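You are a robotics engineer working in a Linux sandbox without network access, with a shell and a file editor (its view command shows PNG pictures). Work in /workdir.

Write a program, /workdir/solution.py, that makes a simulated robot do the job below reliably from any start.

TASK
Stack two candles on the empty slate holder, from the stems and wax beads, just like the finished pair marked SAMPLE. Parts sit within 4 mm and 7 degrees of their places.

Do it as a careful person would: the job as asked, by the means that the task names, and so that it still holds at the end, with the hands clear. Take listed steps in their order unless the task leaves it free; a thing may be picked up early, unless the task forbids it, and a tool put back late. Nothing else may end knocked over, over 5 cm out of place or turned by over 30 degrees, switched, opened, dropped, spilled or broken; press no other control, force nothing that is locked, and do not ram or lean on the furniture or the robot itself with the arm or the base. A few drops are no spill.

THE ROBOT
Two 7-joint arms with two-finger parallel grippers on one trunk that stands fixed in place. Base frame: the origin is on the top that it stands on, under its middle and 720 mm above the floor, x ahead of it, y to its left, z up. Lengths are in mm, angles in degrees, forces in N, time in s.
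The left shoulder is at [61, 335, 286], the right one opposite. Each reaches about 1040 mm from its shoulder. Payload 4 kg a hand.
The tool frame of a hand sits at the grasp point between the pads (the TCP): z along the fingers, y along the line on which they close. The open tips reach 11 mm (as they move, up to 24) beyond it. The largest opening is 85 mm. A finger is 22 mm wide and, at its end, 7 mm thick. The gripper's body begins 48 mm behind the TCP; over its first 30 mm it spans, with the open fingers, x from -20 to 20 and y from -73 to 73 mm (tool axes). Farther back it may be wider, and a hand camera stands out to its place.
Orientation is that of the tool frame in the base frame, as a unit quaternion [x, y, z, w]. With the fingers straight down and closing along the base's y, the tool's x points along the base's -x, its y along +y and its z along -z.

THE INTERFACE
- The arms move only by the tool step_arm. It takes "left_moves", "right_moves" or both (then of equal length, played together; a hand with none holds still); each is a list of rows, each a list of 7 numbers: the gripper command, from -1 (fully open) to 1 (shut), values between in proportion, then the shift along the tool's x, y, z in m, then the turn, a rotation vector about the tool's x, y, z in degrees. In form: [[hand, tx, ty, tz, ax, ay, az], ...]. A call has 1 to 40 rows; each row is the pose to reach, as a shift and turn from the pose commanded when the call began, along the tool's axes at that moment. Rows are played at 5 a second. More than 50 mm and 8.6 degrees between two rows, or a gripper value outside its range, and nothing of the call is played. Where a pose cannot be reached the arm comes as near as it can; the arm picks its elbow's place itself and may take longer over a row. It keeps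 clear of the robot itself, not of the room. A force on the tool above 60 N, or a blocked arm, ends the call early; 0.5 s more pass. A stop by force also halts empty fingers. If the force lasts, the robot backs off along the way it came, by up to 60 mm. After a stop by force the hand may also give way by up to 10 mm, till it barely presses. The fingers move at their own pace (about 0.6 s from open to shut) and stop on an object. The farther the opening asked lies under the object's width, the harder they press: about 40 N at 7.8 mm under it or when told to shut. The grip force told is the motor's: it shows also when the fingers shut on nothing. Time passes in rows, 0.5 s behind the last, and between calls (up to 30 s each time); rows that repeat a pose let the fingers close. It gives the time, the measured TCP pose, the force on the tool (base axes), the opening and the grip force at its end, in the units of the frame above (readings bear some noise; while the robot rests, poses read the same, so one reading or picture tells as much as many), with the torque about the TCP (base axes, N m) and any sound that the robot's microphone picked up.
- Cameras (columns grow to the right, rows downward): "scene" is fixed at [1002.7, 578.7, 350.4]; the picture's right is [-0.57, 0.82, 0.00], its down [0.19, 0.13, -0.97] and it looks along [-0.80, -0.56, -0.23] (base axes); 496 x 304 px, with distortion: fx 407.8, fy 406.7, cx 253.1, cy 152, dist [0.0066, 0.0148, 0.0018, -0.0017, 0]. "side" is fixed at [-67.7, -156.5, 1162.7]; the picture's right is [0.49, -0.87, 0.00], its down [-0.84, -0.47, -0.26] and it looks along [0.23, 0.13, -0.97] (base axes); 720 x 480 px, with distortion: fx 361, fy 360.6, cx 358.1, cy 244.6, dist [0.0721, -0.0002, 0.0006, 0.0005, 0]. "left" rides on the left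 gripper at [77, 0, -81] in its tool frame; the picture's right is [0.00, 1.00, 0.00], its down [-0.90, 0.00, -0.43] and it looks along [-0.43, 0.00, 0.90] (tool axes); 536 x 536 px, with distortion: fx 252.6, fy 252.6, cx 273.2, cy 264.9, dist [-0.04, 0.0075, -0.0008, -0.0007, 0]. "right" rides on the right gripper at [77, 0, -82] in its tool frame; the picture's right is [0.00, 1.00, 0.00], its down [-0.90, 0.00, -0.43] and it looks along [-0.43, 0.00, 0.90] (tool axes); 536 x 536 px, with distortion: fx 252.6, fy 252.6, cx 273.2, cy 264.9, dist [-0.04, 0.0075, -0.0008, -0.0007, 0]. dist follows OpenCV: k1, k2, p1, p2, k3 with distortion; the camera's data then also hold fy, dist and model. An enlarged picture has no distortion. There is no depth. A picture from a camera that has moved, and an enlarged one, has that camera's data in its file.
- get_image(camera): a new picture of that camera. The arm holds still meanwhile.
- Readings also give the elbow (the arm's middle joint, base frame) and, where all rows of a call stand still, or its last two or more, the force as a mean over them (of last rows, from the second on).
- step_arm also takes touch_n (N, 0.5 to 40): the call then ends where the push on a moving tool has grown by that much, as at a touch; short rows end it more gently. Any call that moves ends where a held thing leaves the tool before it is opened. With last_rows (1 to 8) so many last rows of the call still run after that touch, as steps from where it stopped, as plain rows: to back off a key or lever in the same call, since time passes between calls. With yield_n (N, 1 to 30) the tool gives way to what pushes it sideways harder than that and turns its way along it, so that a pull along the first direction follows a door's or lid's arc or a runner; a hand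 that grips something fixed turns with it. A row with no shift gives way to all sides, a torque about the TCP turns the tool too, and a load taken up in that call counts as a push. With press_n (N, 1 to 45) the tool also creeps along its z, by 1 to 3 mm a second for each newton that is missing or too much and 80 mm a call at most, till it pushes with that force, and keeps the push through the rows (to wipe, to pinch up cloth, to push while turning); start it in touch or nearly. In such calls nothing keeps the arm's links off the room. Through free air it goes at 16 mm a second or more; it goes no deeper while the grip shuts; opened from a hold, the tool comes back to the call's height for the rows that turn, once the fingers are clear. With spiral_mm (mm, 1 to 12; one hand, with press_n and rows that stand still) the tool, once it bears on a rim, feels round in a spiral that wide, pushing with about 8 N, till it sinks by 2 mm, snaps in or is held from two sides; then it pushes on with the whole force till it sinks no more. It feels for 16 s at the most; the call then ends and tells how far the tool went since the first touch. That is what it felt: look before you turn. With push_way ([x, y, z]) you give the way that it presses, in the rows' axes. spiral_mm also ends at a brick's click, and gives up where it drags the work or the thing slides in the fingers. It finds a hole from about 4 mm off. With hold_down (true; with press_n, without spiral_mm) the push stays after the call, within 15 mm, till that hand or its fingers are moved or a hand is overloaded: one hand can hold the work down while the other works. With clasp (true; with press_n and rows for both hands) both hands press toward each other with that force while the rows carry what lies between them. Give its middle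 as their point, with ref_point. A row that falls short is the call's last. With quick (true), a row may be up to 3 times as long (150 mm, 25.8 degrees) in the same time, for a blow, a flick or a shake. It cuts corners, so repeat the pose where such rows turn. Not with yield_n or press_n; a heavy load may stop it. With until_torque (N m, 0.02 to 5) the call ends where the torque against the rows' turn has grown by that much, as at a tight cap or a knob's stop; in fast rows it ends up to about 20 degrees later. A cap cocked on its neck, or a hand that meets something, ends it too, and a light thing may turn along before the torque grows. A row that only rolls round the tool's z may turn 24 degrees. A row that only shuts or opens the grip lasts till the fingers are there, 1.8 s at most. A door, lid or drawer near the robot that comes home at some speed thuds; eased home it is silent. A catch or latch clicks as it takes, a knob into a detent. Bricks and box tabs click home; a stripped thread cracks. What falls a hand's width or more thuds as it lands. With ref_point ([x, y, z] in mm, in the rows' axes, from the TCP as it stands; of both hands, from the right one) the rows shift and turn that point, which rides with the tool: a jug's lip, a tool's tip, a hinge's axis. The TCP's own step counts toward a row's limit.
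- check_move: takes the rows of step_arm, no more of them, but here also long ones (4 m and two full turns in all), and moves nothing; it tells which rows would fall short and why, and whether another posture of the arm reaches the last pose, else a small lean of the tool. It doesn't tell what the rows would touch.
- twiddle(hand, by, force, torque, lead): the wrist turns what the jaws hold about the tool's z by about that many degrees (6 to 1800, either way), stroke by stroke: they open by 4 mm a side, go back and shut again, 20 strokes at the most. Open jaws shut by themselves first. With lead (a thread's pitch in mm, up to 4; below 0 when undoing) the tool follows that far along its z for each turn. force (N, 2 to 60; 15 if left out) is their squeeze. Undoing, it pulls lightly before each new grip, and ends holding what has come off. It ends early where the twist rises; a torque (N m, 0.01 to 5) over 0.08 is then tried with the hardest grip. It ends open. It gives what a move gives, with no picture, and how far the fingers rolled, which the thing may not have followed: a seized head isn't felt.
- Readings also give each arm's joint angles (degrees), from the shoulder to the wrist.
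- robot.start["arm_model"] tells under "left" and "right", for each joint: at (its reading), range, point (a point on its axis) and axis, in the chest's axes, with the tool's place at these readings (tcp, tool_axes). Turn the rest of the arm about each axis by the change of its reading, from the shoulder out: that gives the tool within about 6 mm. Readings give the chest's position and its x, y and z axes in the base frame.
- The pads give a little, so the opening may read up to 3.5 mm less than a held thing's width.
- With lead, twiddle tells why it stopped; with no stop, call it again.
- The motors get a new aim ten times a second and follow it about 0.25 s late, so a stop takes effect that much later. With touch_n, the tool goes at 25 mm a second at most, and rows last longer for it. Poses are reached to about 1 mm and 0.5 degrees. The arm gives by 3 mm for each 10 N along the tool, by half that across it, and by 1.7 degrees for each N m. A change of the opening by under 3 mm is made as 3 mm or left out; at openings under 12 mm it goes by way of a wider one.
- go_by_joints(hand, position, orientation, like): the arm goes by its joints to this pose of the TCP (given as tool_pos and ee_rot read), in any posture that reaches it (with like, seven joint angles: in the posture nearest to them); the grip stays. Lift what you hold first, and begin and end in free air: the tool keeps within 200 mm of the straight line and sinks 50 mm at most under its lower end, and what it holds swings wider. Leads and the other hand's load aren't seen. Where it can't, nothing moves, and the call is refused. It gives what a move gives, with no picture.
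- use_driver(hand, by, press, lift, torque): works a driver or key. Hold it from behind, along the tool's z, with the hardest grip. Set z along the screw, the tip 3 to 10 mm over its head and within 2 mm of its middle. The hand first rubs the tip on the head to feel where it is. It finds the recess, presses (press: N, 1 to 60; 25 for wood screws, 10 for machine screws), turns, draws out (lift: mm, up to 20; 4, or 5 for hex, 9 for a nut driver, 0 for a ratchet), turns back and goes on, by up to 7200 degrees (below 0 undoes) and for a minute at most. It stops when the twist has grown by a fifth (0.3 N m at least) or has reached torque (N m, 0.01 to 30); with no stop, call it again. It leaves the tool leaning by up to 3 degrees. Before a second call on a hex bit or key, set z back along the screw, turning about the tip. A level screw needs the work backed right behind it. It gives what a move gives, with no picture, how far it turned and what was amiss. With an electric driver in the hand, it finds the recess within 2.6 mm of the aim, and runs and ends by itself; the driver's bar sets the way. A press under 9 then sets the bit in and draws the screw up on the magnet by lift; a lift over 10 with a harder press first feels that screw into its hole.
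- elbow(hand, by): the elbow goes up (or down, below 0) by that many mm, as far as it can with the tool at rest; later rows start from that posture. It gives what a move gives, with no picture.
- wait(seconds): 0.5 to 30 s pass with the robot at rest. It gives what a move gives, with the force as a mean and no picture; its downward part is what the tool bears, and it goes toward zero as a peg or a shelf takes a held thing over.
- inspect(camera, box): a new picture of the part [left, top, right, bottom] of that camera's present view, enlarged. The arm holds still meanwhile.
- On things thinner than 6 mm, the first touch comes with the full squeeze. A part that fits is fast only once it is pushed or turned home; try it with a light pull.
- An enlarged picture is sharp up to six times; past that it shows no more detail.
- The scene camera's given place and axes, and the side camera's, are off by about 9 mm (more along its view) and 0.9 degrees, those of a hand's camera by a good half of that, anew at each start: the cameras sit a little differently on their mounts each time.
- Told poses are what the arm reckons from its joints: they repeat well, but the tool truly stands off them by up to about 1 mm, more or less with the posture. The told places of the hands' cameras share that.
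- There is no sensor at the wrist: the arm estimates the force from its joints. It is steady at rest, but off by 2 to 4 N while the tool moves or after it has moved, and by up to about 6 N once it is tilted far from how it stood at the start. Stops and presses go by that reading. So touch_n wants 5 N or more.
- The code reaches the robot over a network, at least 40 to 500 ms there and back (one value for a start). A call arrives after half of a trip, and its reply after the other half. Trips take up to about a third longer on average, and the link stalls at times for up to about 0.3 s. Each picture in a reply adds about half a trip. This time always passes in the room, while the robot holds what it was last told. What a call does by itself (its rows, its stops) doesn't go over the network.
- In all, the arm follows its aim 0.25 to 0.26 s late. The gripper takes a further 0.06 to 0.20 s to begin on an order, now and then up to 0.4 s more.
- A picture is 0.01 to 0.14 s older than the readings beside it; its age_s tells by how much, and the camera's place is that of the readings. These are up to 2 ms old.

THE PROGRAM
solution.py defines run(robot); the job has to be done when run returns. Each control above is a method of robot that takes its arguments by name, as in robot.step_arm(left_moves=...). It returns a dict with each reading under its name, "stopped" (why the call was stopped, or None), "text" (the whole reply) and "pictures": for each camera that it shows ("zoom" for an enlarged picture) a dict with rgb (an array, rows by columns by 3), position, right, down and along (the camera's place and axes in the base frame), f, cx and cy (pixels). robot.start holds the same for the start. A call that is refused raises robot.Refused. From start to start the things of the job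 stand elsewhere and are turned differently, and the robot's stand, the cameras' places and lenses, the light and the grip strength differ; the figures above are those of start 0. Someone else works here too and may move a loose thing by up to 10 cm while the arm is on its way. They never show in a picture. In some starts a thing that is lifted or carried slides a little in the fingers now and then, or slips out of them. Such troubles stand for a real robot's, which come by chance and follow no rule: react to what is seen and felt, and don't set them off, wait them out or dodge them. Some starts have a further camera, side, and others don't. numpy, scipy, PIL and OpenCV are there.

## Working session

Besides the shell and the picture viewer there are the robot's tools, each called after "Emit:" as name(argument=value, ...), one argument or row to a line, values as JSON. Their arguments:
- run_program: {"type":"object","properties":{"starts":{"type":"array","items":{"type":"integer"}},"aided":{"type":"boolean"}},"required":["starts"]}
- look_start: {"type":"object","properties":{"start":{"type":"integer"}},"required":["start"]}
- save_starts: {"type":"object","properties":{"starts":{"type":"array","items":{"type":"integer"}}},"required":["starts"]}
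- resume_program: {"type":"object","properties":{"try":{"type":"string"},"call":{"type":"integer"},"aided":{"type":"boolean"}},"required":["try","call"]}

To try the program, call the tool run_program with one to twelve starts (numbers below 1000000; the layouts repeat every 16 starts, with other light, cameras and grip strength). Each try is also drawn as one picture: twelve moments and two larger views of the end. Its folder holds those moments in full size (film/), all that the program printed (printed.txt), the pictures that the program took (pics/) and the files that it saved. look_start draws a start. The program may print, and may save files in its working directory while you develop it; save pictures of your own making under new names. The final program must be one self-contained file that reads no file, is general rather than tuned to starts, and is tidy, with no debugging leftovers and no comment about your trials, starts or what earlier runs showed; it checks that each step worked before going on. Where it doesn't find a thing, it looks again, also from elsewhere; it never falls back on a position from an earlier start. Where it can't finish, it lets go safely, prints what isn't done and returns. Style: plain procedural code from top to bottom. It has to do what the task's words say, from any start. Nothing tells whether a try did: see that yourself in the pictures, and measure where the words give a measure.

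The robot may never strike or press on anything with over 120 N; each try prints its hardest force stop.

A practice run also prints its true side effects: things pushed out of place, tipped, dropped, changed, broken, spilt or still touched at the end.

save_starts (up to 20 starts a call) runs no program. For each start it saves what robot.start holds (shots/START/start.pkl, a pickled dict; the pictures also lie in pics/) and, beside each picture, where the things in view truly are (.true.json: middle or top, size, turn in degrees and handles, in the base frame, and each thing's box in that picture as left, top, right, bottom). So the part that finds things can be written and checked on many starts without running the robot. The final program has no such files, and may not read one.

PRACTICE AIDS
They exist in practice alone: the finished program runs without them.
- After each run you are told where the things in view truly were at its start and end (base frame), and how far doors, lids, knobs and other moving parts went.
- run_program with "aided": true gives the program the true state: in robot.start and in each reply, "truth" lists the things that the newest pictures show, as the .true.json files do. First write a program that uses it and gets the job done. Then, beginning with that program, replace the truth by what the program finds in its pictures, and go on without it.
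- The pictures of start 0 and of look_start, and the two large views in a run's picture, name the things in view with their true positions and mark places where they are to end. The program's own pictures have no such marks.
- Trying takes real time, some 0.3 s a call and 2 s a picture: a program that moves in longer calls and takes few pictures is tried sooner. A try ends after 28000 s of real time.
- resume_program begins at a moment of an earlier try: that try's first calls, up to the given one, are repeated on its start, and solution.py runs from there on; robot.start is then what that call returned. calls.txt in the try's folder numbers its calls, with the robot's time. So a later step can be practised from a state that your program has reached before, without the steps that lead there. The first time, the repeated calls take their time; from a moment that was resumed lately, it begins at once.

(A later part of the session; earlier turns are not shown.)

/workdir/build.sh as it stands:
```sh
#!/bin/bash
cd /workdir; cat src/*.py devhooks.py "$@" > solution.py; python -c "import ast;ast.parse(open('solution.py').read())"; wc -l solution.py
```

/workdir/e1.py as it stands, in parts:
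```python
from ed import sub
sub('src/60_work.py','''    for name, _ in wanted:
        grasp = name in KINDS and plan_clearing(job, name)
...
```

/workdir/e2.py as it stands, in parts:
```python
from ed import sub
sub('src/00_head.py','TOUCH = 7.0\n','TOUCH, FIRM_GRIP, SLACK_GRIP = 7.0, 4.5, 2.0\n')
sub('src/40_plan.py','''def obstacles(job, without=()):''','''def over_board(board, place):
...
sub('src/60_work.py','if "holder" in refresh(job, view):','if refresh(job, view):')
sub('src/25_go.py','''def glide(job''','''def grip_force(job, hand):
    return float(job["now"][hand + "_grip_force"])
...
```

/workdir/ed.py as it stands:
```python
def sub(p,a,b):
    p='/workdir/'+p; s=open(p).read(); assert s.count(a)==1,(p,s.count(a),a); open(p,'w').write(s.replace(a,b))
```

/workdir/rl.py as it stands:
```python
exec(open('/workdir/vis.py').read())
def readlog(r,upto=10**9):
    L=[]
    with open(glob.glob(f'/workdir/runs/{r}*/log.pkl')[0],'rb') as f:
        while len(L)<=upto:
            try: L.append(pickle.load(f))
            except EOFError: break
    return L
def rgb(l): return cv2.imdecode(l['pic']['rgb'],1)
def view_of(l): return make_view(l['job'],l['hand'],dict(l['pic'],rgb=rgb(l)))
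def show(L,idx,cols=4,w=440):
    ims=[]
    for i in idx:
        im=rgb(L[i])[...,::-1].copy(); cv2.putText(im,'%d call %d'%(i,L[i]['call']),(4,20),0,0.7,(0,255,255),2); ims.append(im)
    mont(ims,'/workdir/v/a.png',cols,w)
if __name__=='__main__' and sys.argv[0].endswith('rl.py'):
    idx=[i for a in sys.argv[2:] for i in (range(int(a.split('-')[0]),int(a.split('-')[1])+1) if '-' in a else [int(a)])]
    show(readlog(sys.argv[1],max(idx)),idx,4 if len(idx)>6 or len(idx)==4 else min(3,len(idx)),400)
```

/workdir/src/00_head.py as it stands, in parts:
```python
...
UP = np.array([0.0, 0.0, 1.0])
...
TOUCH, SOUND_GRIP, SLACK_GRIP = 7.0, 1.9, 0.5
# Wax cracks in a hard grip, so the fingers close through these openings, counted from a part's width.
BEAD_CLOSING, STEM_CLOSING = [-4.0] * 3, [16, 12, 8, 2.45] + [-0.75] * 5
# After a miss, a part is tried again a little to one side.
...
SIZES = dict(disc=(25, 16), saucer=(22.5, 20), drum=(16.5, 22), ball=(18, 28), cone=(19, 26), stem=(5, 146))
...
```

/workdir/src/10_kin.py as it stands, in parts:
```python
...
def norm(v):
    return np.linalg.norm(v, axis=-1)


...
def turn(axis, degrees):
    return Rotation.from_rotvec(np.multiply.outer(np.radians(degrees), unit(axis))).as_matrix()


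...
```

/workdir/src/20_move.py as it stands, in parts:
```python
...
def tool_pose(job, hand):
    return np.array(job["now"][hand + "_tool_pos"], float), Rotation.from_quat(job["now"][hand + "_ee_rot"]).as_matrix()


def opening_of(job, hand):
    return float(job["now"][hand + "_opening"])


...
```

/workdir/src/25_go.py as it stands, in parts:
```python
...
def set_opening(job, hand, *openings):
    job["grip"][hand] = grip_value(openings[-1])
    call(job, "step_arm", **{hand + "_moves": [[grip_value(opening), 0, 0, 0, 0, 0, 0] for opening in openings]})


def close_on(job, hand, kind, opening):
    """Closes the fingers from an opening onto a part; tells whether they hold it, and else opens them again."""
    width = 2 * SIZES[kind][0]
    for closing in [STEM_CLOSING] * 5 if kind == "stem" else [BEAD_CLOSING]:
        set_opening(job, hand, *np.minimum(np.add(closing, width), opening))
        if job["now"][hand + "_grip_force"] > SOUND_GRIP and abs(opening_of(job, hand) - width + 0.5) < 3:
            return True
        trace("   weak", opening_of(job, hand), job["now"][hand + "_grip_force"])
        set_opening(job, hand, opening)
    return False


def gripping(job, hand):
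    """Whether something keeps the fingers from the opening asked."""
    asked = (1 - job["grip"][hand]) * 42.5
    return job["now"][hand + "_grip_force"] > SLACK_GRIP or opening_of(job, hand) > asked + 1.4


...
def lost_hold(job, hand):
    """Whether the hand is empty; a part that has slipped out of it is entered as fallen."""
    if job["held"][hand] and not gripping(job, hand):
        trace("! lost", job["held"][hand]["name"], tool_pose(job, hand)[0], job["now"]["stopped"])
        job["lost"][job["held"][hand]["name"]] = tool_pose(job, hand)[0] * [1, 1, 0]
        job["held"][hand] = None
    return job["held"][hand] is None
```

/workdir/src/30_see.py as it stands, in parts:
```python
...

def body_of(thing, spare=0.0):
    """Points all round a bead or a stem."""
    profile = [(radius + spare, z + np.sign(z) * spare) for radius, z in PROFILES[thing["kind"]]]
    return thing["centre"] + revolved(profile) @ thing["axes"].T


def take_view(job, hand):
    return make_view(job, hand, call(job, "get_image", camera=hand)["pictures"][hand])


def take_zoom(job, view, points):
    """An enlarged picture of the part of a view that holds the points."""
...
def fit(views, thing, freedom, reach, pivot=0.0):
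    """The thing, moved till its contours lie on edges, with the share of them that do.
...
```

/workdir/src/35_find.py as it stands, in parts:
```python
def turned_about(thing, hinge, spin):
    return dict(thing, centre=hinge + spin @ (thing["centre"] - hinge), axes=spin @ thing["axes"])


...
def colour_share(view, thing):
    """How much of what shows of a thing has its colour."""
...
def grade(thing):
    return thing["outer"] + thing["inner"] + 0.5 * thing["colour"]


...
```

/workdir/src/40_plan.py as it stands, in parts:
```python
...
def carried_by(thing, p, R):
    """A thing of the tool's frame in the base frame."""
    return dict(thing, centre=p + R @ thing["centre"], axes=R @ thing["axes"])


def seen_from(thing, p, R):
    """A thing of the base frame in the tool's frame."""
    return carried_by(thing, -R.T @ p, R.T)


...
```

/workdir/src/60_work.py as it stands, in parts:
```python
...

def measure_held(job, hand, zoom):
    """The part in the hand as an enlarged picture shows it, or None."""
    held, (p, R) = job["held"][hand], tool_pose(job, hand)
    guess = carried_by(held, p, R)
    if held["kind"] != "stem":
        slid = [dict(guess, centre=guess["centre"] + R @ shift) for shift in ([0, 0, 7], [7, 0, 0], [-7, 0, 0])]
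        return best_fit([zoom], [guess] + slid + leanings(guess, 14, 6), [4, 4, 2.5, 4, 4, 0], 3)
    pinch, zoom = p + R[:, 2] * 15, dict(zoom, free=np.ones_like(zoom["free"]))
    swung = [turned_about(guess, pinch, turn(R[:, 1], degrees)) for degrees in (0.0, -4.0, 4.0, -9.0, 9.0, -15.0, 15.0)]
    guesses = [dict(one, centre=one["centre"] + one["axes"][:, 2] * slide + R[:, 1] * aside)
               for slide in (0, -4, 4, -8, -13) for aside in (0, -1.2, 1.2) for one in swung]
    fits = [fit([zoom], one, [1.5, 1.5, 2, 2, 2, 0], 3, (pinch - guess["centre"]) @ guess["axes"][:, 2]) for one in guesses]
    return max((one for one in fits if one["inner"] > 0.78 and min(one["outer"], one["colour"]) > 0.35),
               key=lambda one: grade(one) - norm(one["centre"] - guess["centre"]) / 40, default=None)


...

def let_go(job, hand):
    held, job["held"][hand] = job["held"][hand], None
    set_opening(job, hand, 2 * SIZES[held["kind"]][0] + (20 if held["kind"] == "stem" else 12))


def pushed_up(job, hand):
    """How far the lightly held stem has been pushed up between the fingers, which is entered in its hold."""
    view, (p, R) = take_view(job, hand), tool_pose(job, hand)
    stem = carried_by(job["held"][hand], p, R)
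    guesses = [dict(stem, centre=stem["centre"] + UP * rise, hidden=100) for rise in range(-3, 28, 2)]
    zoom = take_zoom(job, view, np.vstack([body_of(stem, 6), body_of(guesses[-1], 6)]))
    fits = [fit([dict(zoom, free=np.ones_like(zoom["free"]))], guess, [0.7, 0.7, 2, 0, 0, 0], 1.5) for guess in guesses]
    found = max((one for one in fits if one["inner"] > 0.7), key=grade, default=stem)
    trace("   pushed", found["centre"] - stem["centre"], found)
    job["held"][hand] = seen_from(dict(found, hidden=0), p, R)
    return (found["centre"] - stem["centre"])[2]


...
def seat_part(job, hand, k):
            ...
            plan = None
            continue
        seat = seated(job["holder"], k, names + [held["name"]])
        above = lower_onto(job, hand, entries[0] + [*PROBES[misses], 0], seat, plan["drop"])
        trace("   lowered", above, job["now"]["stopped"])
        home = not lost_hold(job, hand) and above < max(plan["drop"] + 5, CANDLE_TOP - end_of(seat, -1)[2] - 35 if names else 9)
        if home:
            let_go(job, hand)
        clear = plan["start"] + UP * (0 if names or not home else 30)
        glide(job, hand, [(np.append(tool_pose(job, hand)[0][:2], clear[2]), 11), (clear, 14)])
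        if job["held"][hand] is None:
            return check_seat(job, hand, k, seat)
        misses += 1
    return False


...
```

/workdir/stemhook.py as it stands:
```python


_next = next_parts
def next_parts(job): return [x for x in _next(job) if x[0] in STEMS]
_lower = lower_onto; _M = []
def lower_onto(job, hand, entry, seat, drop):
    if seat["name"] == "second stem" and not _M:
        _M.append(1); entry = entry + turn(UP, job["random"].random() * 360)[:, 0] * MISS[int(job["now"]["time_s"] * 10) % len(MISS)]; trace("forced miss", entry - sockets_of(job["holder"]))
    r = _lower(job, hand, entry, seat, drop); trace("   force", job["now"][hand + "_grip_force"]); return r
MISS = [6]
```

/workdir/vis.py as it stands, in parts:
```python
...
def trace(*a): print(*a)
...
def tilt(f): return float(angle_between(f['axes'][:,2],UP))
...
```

View /workdir/v/b.png

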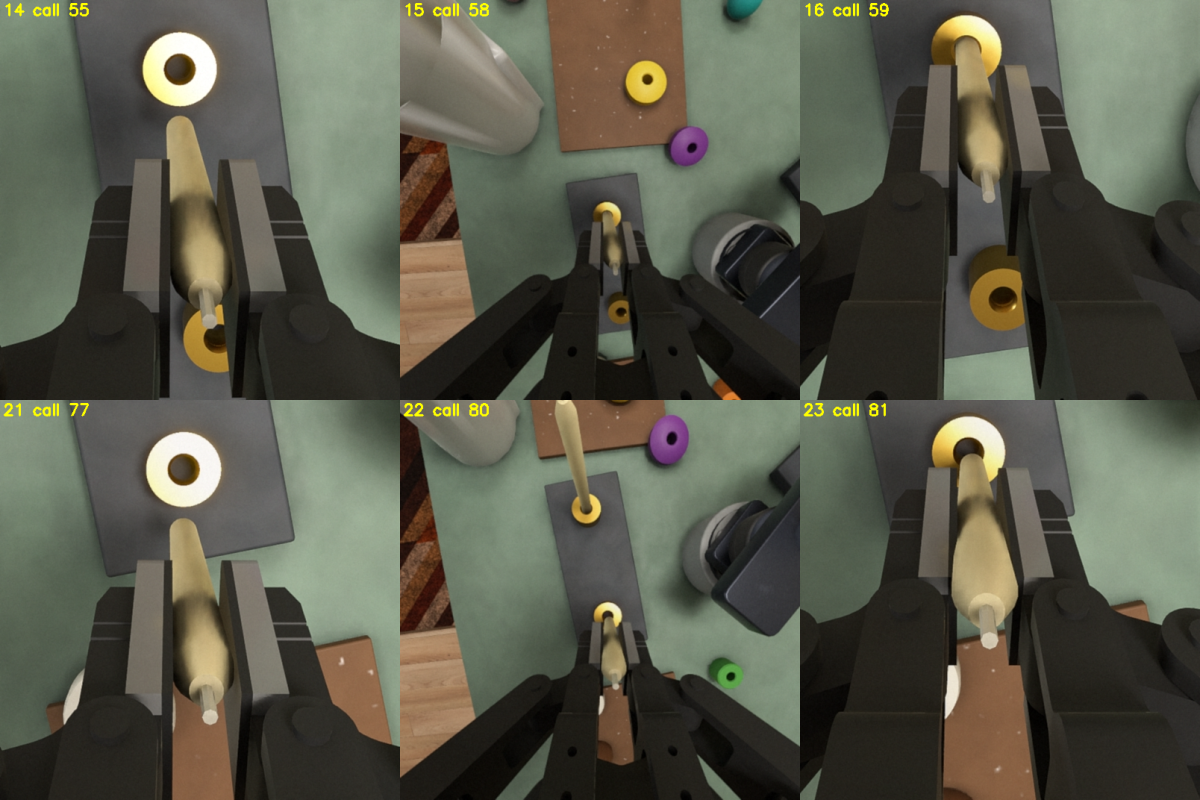

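View /workdir/v/a.png

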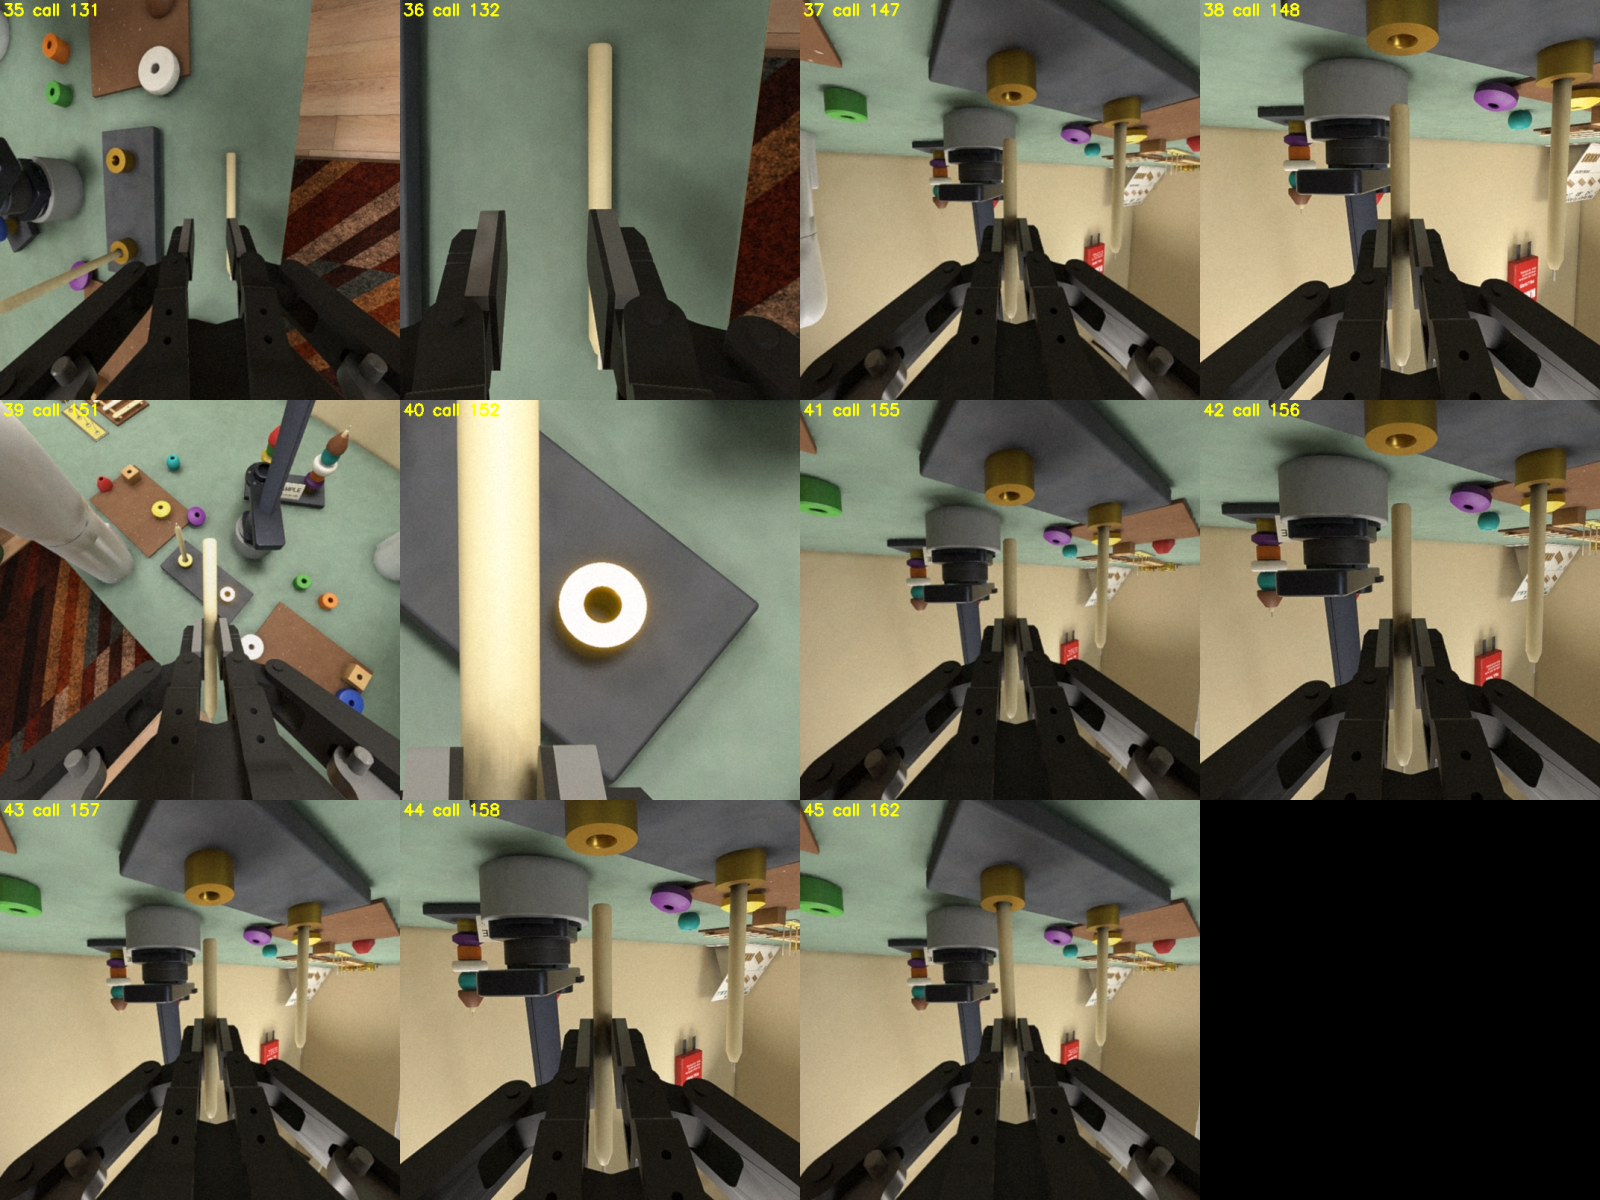

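```bash
cd /workdir && sed -n 1,75p src/35_find.py; cat > t21.py <<'EOF'
exec(open('/workdir/rl.py').read())
import time
def truth_of(l,c):
    t=[x for x in l['truth'] if x['name'].startswith('wax stem')]
    return min(t,key=lambda x:norm(np.array(x['centre'])-c))
def fits_for(job,hand,zoom,hidden):
    p,R=tool_pose(job,hand); guess=dict(carried_by(job['held'][hand],p,R),hidden=hidden)
    pinch, zoom = p + R[:, 2] * 15, dict(zoom, free=np.ones_like(zoom["free"]))
    swung = [turned_about(guess, pinch, turn(R[:, 1], degrees)) for degrees in (0.0, -4.0, 4.0, -9.0, 9.0)]
    guesses = [dict(one, centre=one["centre"] + one["axes"][:, 2] * slide + R[:, 1] * aside)
               for slide in (0, 4, 8, 13, 17, 21) for aside in (0, -1.2, 1.2) for one in swung]
    return guess,[fit([zoom], one, [1.5, 1.5, 2, 2, 2, 0], 3, (pinch - guess["centre"]) @ guess["axes"][:, 2]) for one in guesses]
if __name__=='__main__':
  ims=[]
  for r,idx in [('038_start2',[16,23,27]),('038_start5',[16,23]),('038_start29',[16,23,27])]:
    L=readlog(r,max(idx))
    for i in idx:
        l=L[i]; job=l['job']; hand=l['hand']; z=view_of(l)
        for hidden in (0,100):
            t0=time.time(); guess,F=fits_for(job,hand,z,hidden); T=truth_of(l,guess['centre'])
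            print(r,i,hidden,'true',np.array(T['centre'])-guess['centre'],T['tilt'],'%.1fs'%(time.time()-t0))
            F.sort(key=lambda f:-grade(f)); seen=[]
            for f in F:
                d=f['centre']-guess['centre']
                if all(abs(d[2]-s)>4 for s in seen) and len(seen)<3:
                    seen.append(d[2]); print('    ',d,'t%.1f'%tilt(f),'g%.2f o%.2f i%.2f c%.2f'%(grade(f),f['outer'],f['inner'],f['colour']))
EOF
python t21.py
```

```text
def turned_about(thing, hinge, spin):
    return dict(thing, centre=hinge + spin @ (thing["centre"] - hinge), axes=spin @ thing["axes"])


def leanings(thing, degrees, count, pivot=0.0):
    """The thing leaning by so much towards several sides, about a point on its axis."""
    hinge = thing["centre"] + thing["axes"][:, 2] * pivot
    return [turned_about(thing, hinge, turn(thing["axes"] @ side[:3], degrees)) for side in ring(1.0, 0.0, count)]


def colour_share(view, thing):
    """How much of what shows of a thing has its colour."""
    edge, colour = contours(thing, (view["eye"] - thing["centre"]) @ thing["axes"], False)[0]
    if thing["kind"] == "stem":
        points = np.linspace(thing["hidden"] - STEM_LENGTH / 2 + 3, PROFILES["stem"][2][1], 20)[None, :, None] * UP
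    else:
        points = np.array([0.55, 0.8])[:, None, None] * edge[:, :3]
    pixels = project(view, thing["centre"] + points @ thing["axes"].T)
    free = sample(view["free"], pixels)
    return np.array([(sample(likeness(view, colour), pixels) * free).sum(), free.sum()])


def grade(thing):
    return thing["outer"] + thing["inner"] + 0.5 * thing["colour"]


def trusted(thing):
    """Whether a fit has found enough of the thing's edges and colour."""
    least = LEAST_SHARES.get(thing["kind"], LEAST_SHARES["bead"])
    return all(thing[key] > share for key, share in zip(("seen", "outer", "inner", "colour"), least))


def best_fit(views, guesses, freedom, reach, pivot=0.0):
    """The best of the fits from several guesses, or None if none can be trusted."""
    fits = []
    for guess in guesses:
        fits.append(fit(views, guess, freedom, reach, pivot))
        if trusted(fits[-1]) and min(fits[-1]["outer"], fits[-1]["inner"] + 0.4 * bool(guess.get("hidden"))) > 0.85:
            break
    return max(filter(trusted, fits), key=grade, default=None)


# ---------------------------------------------------------------- finding things

def from_above(view, image, z):
    """The image laid onto the level grid at a height."""
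    lens = np.array([[view["f"], 0, view["middle"][0]], [0, view["f"], view["middle"][1]], [0, 0, 1]])
    plane = view["axes"].T @ np.column_stack([[CELL, 0, 0], [0, CELL, 0], np.append(GRID[0, 0], z) - view["eye"]])
    laid = cv2.warpPerspective(image * view["free"], lens @ plane, GRID.shape[1::-1], flags=cv2.INTER_LINEAR | cv2.WARP_INVERSE_MAP)
    cells = np.arange(len(GRID), dtype=np.float32)
    return laid * (plane[2, 0] * cells + plane[2, 1] * cells[:, None] + plane[2, 2] > 20)


def match_footprint(image, long, wide, rounding, heading=0.0, border=12.0):
    """How well a footprint is filled and its border is empty, at each place of the grid."""
    size = int((np.hypot(long, wide) + rounding + border) / CELL)
    steps = np.arange(-size, size + 1) * CELL
    x, y = np.moveaxis(np.stack(np.meshgrid(steps, steps), -1) @ turn(UP, heading)[:2, :2], 2, 0)
    out = np.hypot(np.maximum(abs(x) - long, 0), np.maximum(abs(y) - wide, 0)) - rounding
    inside, around = out <= 0, (out > 3) & (out < border)
    return cv2.filter2D(image, -1, (inside / inside.sum() - around / around.sum()).astype(np.float32))


def peaks(score, count, least, spacing):
    """The best places of the grid on the table, with their cells."""
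    score, found = score * ON_TABLE, []
    while len(found) < count and score.max() > least:
        cell = np.unravel_index(score.argmax(), score.shape)
        found.append((GRID[cell], cell))
        score = score * (norm(GRID - GRID[cell]) > spacing)
    return found


038_start2 16 0 true [-1.39 -0.08 -0.17] 1 1.6s
     [0.24 0.84 0.14] t1.1 g2.29 o0.87 i0.92 c1.00
     [-0.25  0.47  4.95] t2.6 g2.06 o0.74 i0.81 c1.00
     [-1.76 -0.6   9.98] t3.7 g1.68 o0.69 i0.49 c1.00
038_start2 16 100 true [-1.39 -0.08 -0.17] 1 1.3s
     [0.11 0.73 1.32] t1.4 g2.14 o0.76 i0.88 c1.00
     [9.38 4.42 5.83] t11.8 g1.53 o0.57 i0.46 c1.00
     [ 3.88 -1.36 12.3 ] t7.8 g1.43 o0.47 i0.46 c1.00
038_start2 23 0 true [ 0.31 -0.67  1.71] 0 1.6s
     [0.22 0.43 0.73] t0.3 g2.08 o0.63 i0.95 c1.00
     [-0.1  -0.11 14.67] t1.4 g1.61 o0.68 i0.44 c0.98
     [0.37 0.29 7.82] t1.2 g1.60 o0.72 i0.38 c0.99
038_start2 23 100 true [ 0.31 -0.67  1.71] 0 1.4s
     [ 0.27 -0.32 -3.42] t2.3 g1.65 o0.53 i0.62 c1.00
     [-0.92  3.21  5.86] t3.2 g1.64 o0.44 i0.69 c1.00
     [-0.35  3.38  0.78] t2.3 g1.56 o0.44 i0.62 c1.00
038_start2 27 0 true [ 0.32 -1.74  0.76] 0 1.6s
     [0.07 0.05 0.07] t0.3 g1.98 o0.61 i0.87 c1.00
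     [-2.8  -1.96 14.83] t3.3 g1.69 o0.56 i0.63 c1.00
     [-0.77 -1.4   4.41] t2.2 g1.58 o0.58 i0.50 c1.00
038_start2 27 100 true [ 0.32 -1.74  0.76] 0 1.3s
     [ 5.97  5.14 -0.51] t6.8 g1.63 o0.51 i0.62 c1.00
     [-1.29  2.69  5.27] t3.5 g1.53 o0.41 i0.62 c1.00
     [-1.05 -3.02 12.2 ] t0.4 g1.43 o0.47 i0.46 c1.00
038_start5 16 0 true [ 0.03 -0.44  1.86] 1 1.5s
     [0.53 0.86 1.01] t1.1 g2.08 o0.71 i0.87 c1.00
     [-1.66 -0.86 11.61] t1.8 g1.59 o0.52 i0.57 c1.00
     [-1.25 -1.27 -3.18] t4.3 g1.52 o0.49 i0.56 c0.94
038_start5 16 100 true [ 0.03 -0.44  1.86] 1 1.3s
     [ 3.64 -0.63  0.93] t3.1 g1.69 o0.53 i0.65 c1.00
     [ 2.78 -1.15  6.39] t3.7 g1.59 o0.43 i0.65 c1.00
     [ 2.57 -1.64 12.55] t5.6 g1.46 o0.34 i0.62 c1.00
038_start5 23 0 true [ 0.06  0.13 20.58] 4 1.6s
     [ 0.7   0.51 19.79] t4.0 g2.20 o0.78 i0.92 c1.00
     [ 0.26  0.16 13.16] t0.9 g1.76 o0.48 i0.81 c0.95
     [1.87 1.83 7.15] t4.6 g1.60 o0.66 i0.45 c1.00
038_start5 23 100 true [ 0.06  0.13 20.58] 4 1.4s
     [ 0.33  0.13 19.32] t3.4 g2.06 o0.68 i0.88 c1.00
     [-3.32 -2.27  7.12] t6.1 g1.66 o0.47 i0.69 c1.00
     [ 0.39  0.99 13.3 ] t1.5 g1.64 o0.41 i0.73 c1.00
038_start29 16 0 true [-1.39 -0.08 -0.17] 1 1.6s
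     [0.24 0.84 0.14] t1.1 g2.29 o0.87 i0.92 c1.00
     [-0.25  0.47  4.95] t2.6 g2.06 o0.74 i0.81 c1.00
     [-1.76 -0.6   9.98] t3.7 g1.68 o0.69 i0.49 c1.00
038_start29 16 100 true [-1.39 -0.08 -0.17] 1 1.3s
     [0.11 0.73 1.32] t1.4 g2.14 o0.76 i0.88 c1.00
     [9.38 4.42 5.83] t11.8 g1.53 o0.57 i0.46 c1.00
     [ 3.88 -1.36 12.3 ] t7.8 g1.43 o0.47 i0.46 c1.00
038_start29 23 0 true [ 0.31 -0.67  1.71] 0 1.6s
     [0.22 0.43 0.73] t0.3 g2.08 o0.63 i0.95 c1.00
     [-0.1  -0.11 14.67] t1.4 g1.61 o0.68 i0.44 c0.98
     [0.37 0.29 7.82] t1.2 g1.60 o0.72 i0.38 c0.99
038_start29 23 100 true [ 0.31 -0.67  1.71] 0 1.3s
     [ 0.27 -0.32 -3.42] t2.3 g1.65 o0.53 i0.62 c1.00
     [-0.92  3.21  5.86] t3.2 g1.64 o0.44 i0.69 c1.00
     [-0.35  3.38  0.78] t2.3 g1.56 o0.44 i0.62 c1.00
038_start29 27 0 true [ 0.32 -1.74  0.76] 0 1.6s
     [0.07 0.05 0.07] t0.3 g1.98 o0.61 i0.87 c1.00
     [-2.8  -1.96 14.83] t3.3 g1.69 o0.56 i0.63 c1.00
     [-0.77 -1.4   4.41] t2.2 g1.58 o0.58 i0.50 c1.00
038_start29 27 100 true [ 0.32 -1.74  0.76] 0 1.3s
     [ 5.97  5.14 -0.51] t6.8 g1.63 o0.51 i0.62 c1.00
     [-1.29  2.69  5.27] t3.5 g1.53 o0.41 i0.62 c1.00
     [-1.05 -3.02 12.2 ] t0.4 g1.43 o0.47 i0.46 c1.00
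```

```bash
cd /workdir && cat ed.py && python - <<'EOF'
from ed import sub
W='src/60_work.py'
sub(W,'''def measure_held(job, hand, zoom):
    """The part in the hand as an enlarged picture shows it, or None."""''','''def measure_held(job, hand, zoom, slides=(0, -4, 4, -8, -13)):
    """The part in the hand as an enlarged picture shows it, or None; a stem is sought at these slides along its length."""''')
sub(W,'''for slide in (0, -4, 4, -8, -13) for aside''','''for slide in slides for aside''')
sub(W,'''pinch, zoom = p + R[:, 2] * 15, dict(zoom, free=np.ones_like(zoom["free"]))''','''pinch, zoom = p + R[:, 2] * 15, unmasked(zoom)''')
sub(W,'''    guesses = [dict(stem, centre=stem["centre"] + UP * rise, hidden=100) for rise in range(-3, 28, 2)]
    zoom = take_zoom(job, view, np.vstack([body_of(stem, 6), body_of(guesses[-1], 6)]))
    fits = [fit([dict(zoom, free=np.ones_like(zoom["free"]))], guess, [0.7, 0.7, 2, 0, 0, 0], 1.5) for guess in guesses]
    found = max((one for one in fits if one["inner"] > 0.7), key=grade, default=stem)
    trace("   pushed", found["centre"] - stem["centre"], found)
    job["held"][hand] = seen_from(dict(found, hidden=0), p, R)
''','''    zoom = take_zoom(job, view, np.vstack([body_of(stem, 6), body_of(stem, 6) + UP * 22]))
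    found = measure_held(job, hand, zoom, (0, 4, 8, 13, 17, 21)) or stem
    trace("   pushed", found["centre"] - stem["centre"], found)
    job["held"][hand] = seen_from(found, p, R)
''')
sub(W,'''def let_go(job, hand):
    held, job["held"][hand] = job["held"][hand], None
    set_opening(job, hand, 2 * SIZES[held["kind"]][0] + (20 if held["kind"] == "stem" else 12))


''','')
sub(W,'''UP * (0 if names or not home else 30)''','''UP * (0 if names or job["held"][hand] else 30)''')
G='src/25_go.py'
sub(G,'''def gripping(job, hand):
    """Whether something keeps the fingers from the opening asked."""
    asked = (1 - job["grip"][hand]) * 42.5
    return job["now"][hand + "_grip_force"] > SLACK_GRIP or opening_of(job, hand) > asked + 1.4
''','''def let_go(job, hand):
    held, job["held"][hand] = job["held"][hand], None
    set_opening(job, hand, 2 * SIZES[held["kind"]][0] + (20 if held["kind"] == "stem" else 12))


def gripping(job, hand):
    """Whether the part keeps the fingers from the opening asked; a stem, held too lightly to tell so, is looked at."""
    held, asked = job["held"][hand], (1 - job["grip"][hand]) * 42.5
    felt = job["now"][hand + "_grip_force"] > SLACK_GRIP or opening_of(job, hand) > asked + 1.4
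    if felt or held["kind"] != "stem":
        return felt
    coloured, free = colour_share(unmasked(take_view(job, hand)), carried_by(held, *tool_pose(job, hand)))
    trace("! slack", job["now"][hand + "_grip_force"], float(coloured), float(free))
    return coloured > 0.55 * free
''')
sub(G,'''        job["held"][hand] = None
    return''','''        let_go(job, hand)
    return''')
sub(G,'''    for closing in [STEM_CLOSING] * 5 if kind == "stem" else [BEAD_CLOSING]:''','''    for closing in STEM_CLOSINGS if kind == "stem" else BEAD_CLOSINGS:''')
sub('src/00_head.py','''# Wax cracks in a hard grip, so the fingers close through these openings, counted from a part's width.
BEAD_CLOSING, STEM_CLOSING = [-4.0] * 3, [16, 12, 8, 2.45] + [-0.75] * 5''','''# The fingers close through these openings, counted from a part's width. A stem cracks in a hard grip,
# so it is held lightly, and more firmly only where that fails several times.
BEAD_CLOSINGS = [[-4.0] * 3]
STEM_CLOSINGS = [[16, 12, 8, 2.45] + [-0.75] * 5] * 4 + [[16, 12, 8, 2.25] + [-0.95] * 5] * 3 + [[-2.7] * 3]''')
sub('src/30_see.py','''def body_of(''','''def unmasked(view):
    """The view with all of it counted as free, to see what is between the fingers."""
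    return dict(view, free=np.ones_like(view["free"]))


def body_of(''')
EOF
grep -n "ones_like" src/*.py; sed -i "s#glob.glob(f'/workdir/runs/{r}\*/log.pkl')\[0\]#sorted(glob.glob(f'/workdir/runs/{r}*/log.pkl'),key=len)[0]#" rl.py; grep -n glob rl.py
cat > t22.py <<'EOF'
exec(open('/workdir/rl.py').read())
def truth_of(l,c):
    t=[x for x in l['truth'] if x['name'].startswith('wax stem')]
    return min(t,key=lambda x:norm(np.array(x['centre'])-c))
for r,idx in [('038_start2',[16,23,27]),('038_start5',[16,23]),('038_start29',[16,23,27])]:
    L=readlog(r)
    for i in idx:
        l=L[i]; job=l['job']; hand=l['hand']; z=view_of(l); guess=carried_by(job['held'][hand],*tool_pose(job,hand))
        f=measure_held(job,hand,z,(0,4,8,13,17,21)); T=truth_of(l,guess['centre'])
        print(r,i,np.array(T['centre'])-guess['centre'], f and (f['centre']-guess['centre'],round(grade(f),2)))
    held=None; out=[]
    for i,l in enumerate(L):
        if l['name']!='get_image': continue
        h=l['job']['held'][l['hand']]; held=h or held
        if held:
            c,fr=colour_share(unmasked(view_of(l)),carried_by(held,*tool_pose(l['job'],l['hand']))); out.append('%d%s:%.2f'%(i,'H' if h else '-',c/fr))
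    print(*out)
EOF
python t22.py
```

```text
def sub(p,a,b):
    p='/workdir/'+p; s=open(p).read(); assert s.count(a)==1,(p,s.count(a),a); open(p,'w').write(s.replace(a,b))
src/30_see.py:38:    return dict(view, free=np.ones_like(view["free"]))
4:    with open(sorted(glob.glob(f'/workdir/runs/{r}*/log.pkl'),key=len)[0],'rb') as f:
038_start2 16 [ 0.56 -1.46  1.48] (array([1.  , 0.33, 0.77]), np.float64(1.97))
038_start2 23 [-0.23 -0.86  2.03] (array([0.42, 0.25, 0.1 ]), np.float64(2.1))
038_start2 27 [-0.33 -1.24  1.  ] (array([ 0.61,  0.37, -0.46]), np.float64(2.02))
13H:1.00 15H:1.00 17-:0.00 18-:0.55 20H:1.00 22H:1.00 24H:1.00 26H:1.00 28-:0.00
038_start5 16 [ 0.03 -0.44  1.86] (array([0.53, 0.87, 0.99]), np.float64(2.08))
038_start5 23 [ 0.06  0.13 20.58] (array([ 0.7 ,  0.51, 19.79]), np.float64(2.2))
13H:1.00 15H:1.00 17-:0.00 18-:0.59 20H:1.00 22H:0.85 24-:0.02 25-:0.00 26-:0.00 27-:0.00 28-:0.00 29-:0.00 31-:0.15 33-:0.00 35-:0.00 37H:0.90 39H:0.89 41H:0.89 43H:0.89 45-:0.93
038_start29 16 [-1.39 -0.08 -0.17] (array([0.24, 0.84, 0.14]), np.float64(2.29))
038_start29 23 [ 0.31 -0.67  1.71] (array([0.22, 0.43, 0.73]), np.float64(2.08))
038_start29 27 [ 0.32 -1.74  0.76] (array([0.07, 0.05, 0.07]), np.float64(1.98))
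13H:1.00 15H:1.00 17-:0.00 18-:0.63 20H:1.00 22H:1.00 24H:1.00 26H:1.00 28-:0.02
```

```bash
cd /workdir && ./build.sh stemhook.py
```

```text
1841 solution.py
```

Emit:
run_program(
  starts=[5,12,14,25],
  aided=true,
)

```text
start 5: the program ran to its end; ended at 258 s after 95 calls; force stops 0; side effects: none; picture: runs/039_start5/film.png
truly, at the start (base frame, mm): slate holder middle [104.0, -115.0, 17.0], turned 49.0 degrees; wax stem middle [-180.0, -304.0, 79.0], turned 135.0 degrees; wax stem middle [307.0, 177.0, 79.0], turned 140.0 degrees; blue wax bead middle [355.0, 159.0, 14.0], turned -37.0 degrees; pink wax bead middle [-62.0, -409.0, 14.0], turned -71.0 degrees; yellow wax bead middle [-75.0, -221.0, 16.0], turned -175.0 degrees; green wax bead middle [112.0, 97.0, 11.0], turned 108.0 degrees; red wax bead middle [-158.0, -373.0, 19.0], turned -35.0 degrees; purple wax bead middle [-56.0, -136.0, 14.0], turned 37.0 degrees; orange wax bead middle [154.0, 148.0, 11.0], turned 161.0 degrees; white wax bead middle [247.0, -26.0, 14.0], turned 110.0 degrees; teal wax bead middle [-223.0, -197.0, 14.0], turned 27.0 degrees; brown wax bead middle [302.0, 38.0, 19.0], turned -41.0 degrees; right bead board middle [287.0, 87.0, 15.0], turned 50.0 degrees
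truly, at the end (base frame, mm): slate holder middle [104.0, -115.0, 17.0], turned 49.0 degrees; wax stem middle [66.0, -157.0, 89.0], turned 96.0 degrees; wax stem middle [142.0, -72.0, 89.0], turned -65.0 degrees; blue wax bead middle [355.0, 159.0, 14.0], turned -37.0 degrees; pink wax bead middle [-62.0, -409.0, 14.0], turned -71.0 degrees; yellow wax bead middle [-75.0, -221.0, 16.0], turned -175.0 degrees; green wax bead middle [112.0, 97.0, 11.0], turned 108.0 degrees; red wax bead middle [-158.0, -373.0, 19.0], turned -35.0 degrees; purple wax bead middle [-56.0, -136.0, 14.0], turned 37.0 degrees; orange wax bead middle [154.0, 148.0, 11.0], turned 161.0 degrees; white wax bead middle [247.0, -26.0, 14.0], turned 110.0 degrees; teal wax bead middle [-223.0, -197.0, 14.0], turned 27.0 degrees; brown wax bead middle [302.0, 38.0, 19.0], turned -41.0 degrees
The sample shows, from the bottom up: [['blue', 'pink', 'yellow', 'green', 'red'], ['purple', 'orange', 'white', 'teal', 'brown']]
Not done, these parts are not seated: blue, white, yellow, purple, green, orange, pink, teal, red, brown
TRUTH n 12 worst off 313.6 tilt 20 z [11, 11, 14, 14, 14, 14, 14, 16, 19, 19, 89, 89]

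start 12: the program ran to its end; ended at 257 s after 91 calls; force stops 0; side effects: none; picture: runs/039_start12/film.png
truly, at the start (base frame, mm): slate holder middle [36.0, -158.0, 17.0], turned -128.0 degrees; wax stem middle [-250.0, -375.0, 79.0], turned 135.0 degrees; wax stem middle [258.0, 111.0, 79.0], turned 137.0 degrees; blue wax bead middle [322.0, 81.0, 14.0], turned -16.0 degrees; pink wax bead middle [-208.0, -546.0, 14.0], turned -26.0 degrees; yellow wax bead middle [-180.0, -235.0, 13.0], turned -99.0 degrees; green wax bead middle [160.0, 143.0, 11.0], turned -163.0 degrees; red wax bead middle [-165.0, -399.0, 19.0], turned -44.0 degrees; purple wax bead middle [-75.0, -318.0, 16.0], turned 135.0 degrees; orange wax bead middle [78.0, 106.0, 11.0], turned -46.0 degrees; white wax bead middle [153.0, -9.0, 14.0], turned 49.0 degrees; teal wax bead middle [-317.0, -410.0, 14.0], turned 38.0 degrees; brown wax bead middle [199.0, -51.0, 19.0], turned -32.0 degrees; right bead board middle [234.0, 22.0, 15.0], turned 47.0 degrees
truly, at the end (base frame, mm): slate holder middle [36.0, -158.0, 17.0], turned -128.0 degrees; wax stem middle [0.0, -204.0, 89.0], turned 163.0 degrees; wax stem middle [72.0, -113.0, 89.0], turned -130.0 degrees; blue wax bead middle [322.0, 81.0, 14.0], turned -16.0 degrees; pink wax bead middle [-208.0, -546.0, 14.0], turned -26.0 degrees; yellow wax bead middle [-180.0, -235.0, 13.0], turned -99.0 degrees; green wax bead middle [160.0, 143.0, 11.0], turned -163.0 degrees; red wax bead middle [-165.0, -399.0, 19.0], turned -44.0 degrees; purple wax bead middle [-75.0, -318.0, 16.0], turned 135.0 degrees; orange wax bead middle [78.0, 106.0, 11.0], turned -46.0 degrees; white wax bead middle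 [153.0, -9.0, 14.0], turned 49.0 degrees; teal wax bead middle [-317.0, -410.0, 14.0], turned 38.0 degrees; brown wax bead middle [199.0, -51.0, 19.0], turned -32.0 degrees
The sample shows, from the bottom up: [['blue', 'pink', 'yellow', 'green', 'red'], ['purple', 'orange', 'white', 'teal', 'brown']]
Not done, these parts are not seated: blue, white, yellow, purple, green, orange, pink, teal, red, brown
TRUTH n 12 worst off 400.7 tilt 14 z [11, 11, 13, 14, 14, 14, 14, 16, 19, 19, 89, 89]

start 14: the program ran to its end; ended at 263 s after 91 calls; force stops 0; side effects: none; picture: runs/039_start14/film.png
truly, at the start (base frame, mm): slate holder middle [28.0, -176.0, 17.0], turned 41.0 degrees; wax stem middle [-250.0, -375.0, 79.0], turned 135.0 degrees; wax stem middle [233.0, 109.0, 79.0], turned 135.0 degrees; blue wax bead middle [377.0, 45.0, 8.0], turned -106.0 degrees; pink wax bead middle [-84.0, -462.0, 14.0], turned -179.0 degrees; yellow wax bead middle [-162.0, -221.0, 13.0], turned -69.0 degrees; green wax bead middle [157.0, 103.0, 14.0], turned -49.0 degrees; red wax bead middle [-248.0, -493.0, 13.0], turned -61.0 degrees; purple wax bead middle [-74.0, -353.0, 16.0], turned -82.0 degrees; orange wax bead middle [96.0, 86.0, 11.0], turned -25.0 degrees; white wax bead middle [189.0, -119.0, 12.0], turned 83.0 degrees; teal wax bead middle [-308.0, -295.0, 14.0], turned -100.0 degrees; brown wax bead middle [228.0, 28.0, 19.0], turned 167.0 degrees; right bead board middle [205.0, 21.0, 15.0], turned 45.0 degrees
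truly, at the end (base frame, mm): slate holder middle [28.0, -176.0, 17.0], turned 41.0 degrees; wax stem middle [-16.0, -213.0, 89.0], turned 171.0 degrees; wax stem middle [72.0, -138.0, 89.0], turned -122.0 degrees; blue wax bead middle [377.0, 45.0, 8.0], turned -106.0 degrees; pink wax bead middle [-84.0, -462.0, 14.0], turned -179.0 degrees; yellow wax bead middle [-162.0, -221.0, 13.0], turned -69.0 degrees; green wax bead middle [157.0, 103.0, 14.0], turned -49.0 degrees; red wax bead middle [-248.0, -493.0, 13.0], turned -61.0 degrees; purple wax bead middle [-74.0, -353.0, 16.0], turned -82.0 degrees; orange wax bead middle [96.0, 86.0, 11.0], turned -25.0 degrees; white wax bead middle [189.0, -119.0, 12.0], turned 83.0 degrees; teal wax bead middle [-308.0, -295.0, 14.0], turned -100.0 degrees; brown wax bead middle [228.0, 28.0, 19.0], turned 167.0 degrees
The sample shows, from the bottom up: [['blue', 'pink', 'yellow', 'green', 'red'], ['purple', 'orange', 'white', 'teal', 'brown']]
Not done, these parts are not seated: blue, white, yellow, purple, green, orange, pink, teal, red, brown
TRUTH n 12 worst off 363.0 tilt 17 z [8, 11, 12, 13, 13, 14, 14, 14, 16, 19, 89, 89]

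start 25: the program ran to its end; ended at 316 s after 111 calls; force stops 0; side effects: none; picture: runs/039_start25/film.png
truly, at the start (base frame, mm): slate holder middle [166.0, -84.0, 17.0], turned -67.0 degrees; wax stem middle [-109.0, -233.0, 79.0], turned 135.0 degrees; wax stem middle [344.0, 209.0, 79.0], turned 144.0 degrees; blue wax bead middle [415.0, 191.0, 14.0], turned -71.0 degrees; pink wax bead middle [-68.0, -375.0, 14.0], turned 90.0 degrees; yellow wax bead middle [-25.0, -109.0, 16.0], turned -147.0 degrees; green wax bead middle [249.0, 238.0, 11.0], turned 7.0 degrees; red wax bead middle [-9.0, -234.0, 19.0], turned 112.0 degrees; purple wax bead middle [66.0, -177.0, 16.0], turned 135.0 degrees; orange wax bead middle [181.0, 174.0, 11.0], turned 165.0 degrees; white wax bead middle [328.0, 43.0, 14.0], turned -126.0 degrees; teal wax bead middle [-176.0, -199.0, 14.0], turned 112.0 degrees; brown wax bead middle [271.0, 90.0, 19.0], turned -105.0 degrees; right bead board middle [329.0, 118.0, 15.0], turned 54.0 degrees
truly, at the end (base frame, mm): slate holder middle [166.0, -84.0, 17.0], turned -67.0 degrees; wax stem middle [188.0, -137.0, 89.0], turned 86.0 degrees; wax stem middle [143.0, -30.0, 89.0], turned 129.0 degrees; blue wax bead middle [415.0, 191.0, 14.0], turned -71.0 degrees; pink wax bead middle [-68.0, -375.0, 14.0], turned 90.0 degrees; yellow wax bead middle [-25.0, -109.0, 16.0], turned -147.0 degrees; green wax bead middle [249.0, 238.0, 11.0], turned 7.0 degrees; red wax bead middle [-9.0, -234.0, 19.0], turned 112.0 degrees; purple wax bead middle [66.0, -177.0, 16.0], turned 135.0 degrees; orange wax bead middle [181.0, 174.0, 11.0], turned 165.0 degrees; white wax bead middle [328.0,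 43.0, 14.0], turned -126.0 degrees; teal wax bead middle [-176.0, -199.0, 14.0], turned 112.0 degrees; brown wax bead middle [271.0, 90.0, 19.0], turned -105.0 degrees
The sample shows, from the bottom up: [['blue', 'pink', 'yellow', 'green', 'red'], ['purple', 'orange', 'white', 'teal', 'brown']]
Not done, these parts are not seated: blue, white, yellow, purple, green, orange, pink, teal, red, brown
TRUTH n 12 worst off 361.0 tilt 1 z [11, 11, 14, 14, 14, 14, 16, 16, 19, 19, 89, 89]
```

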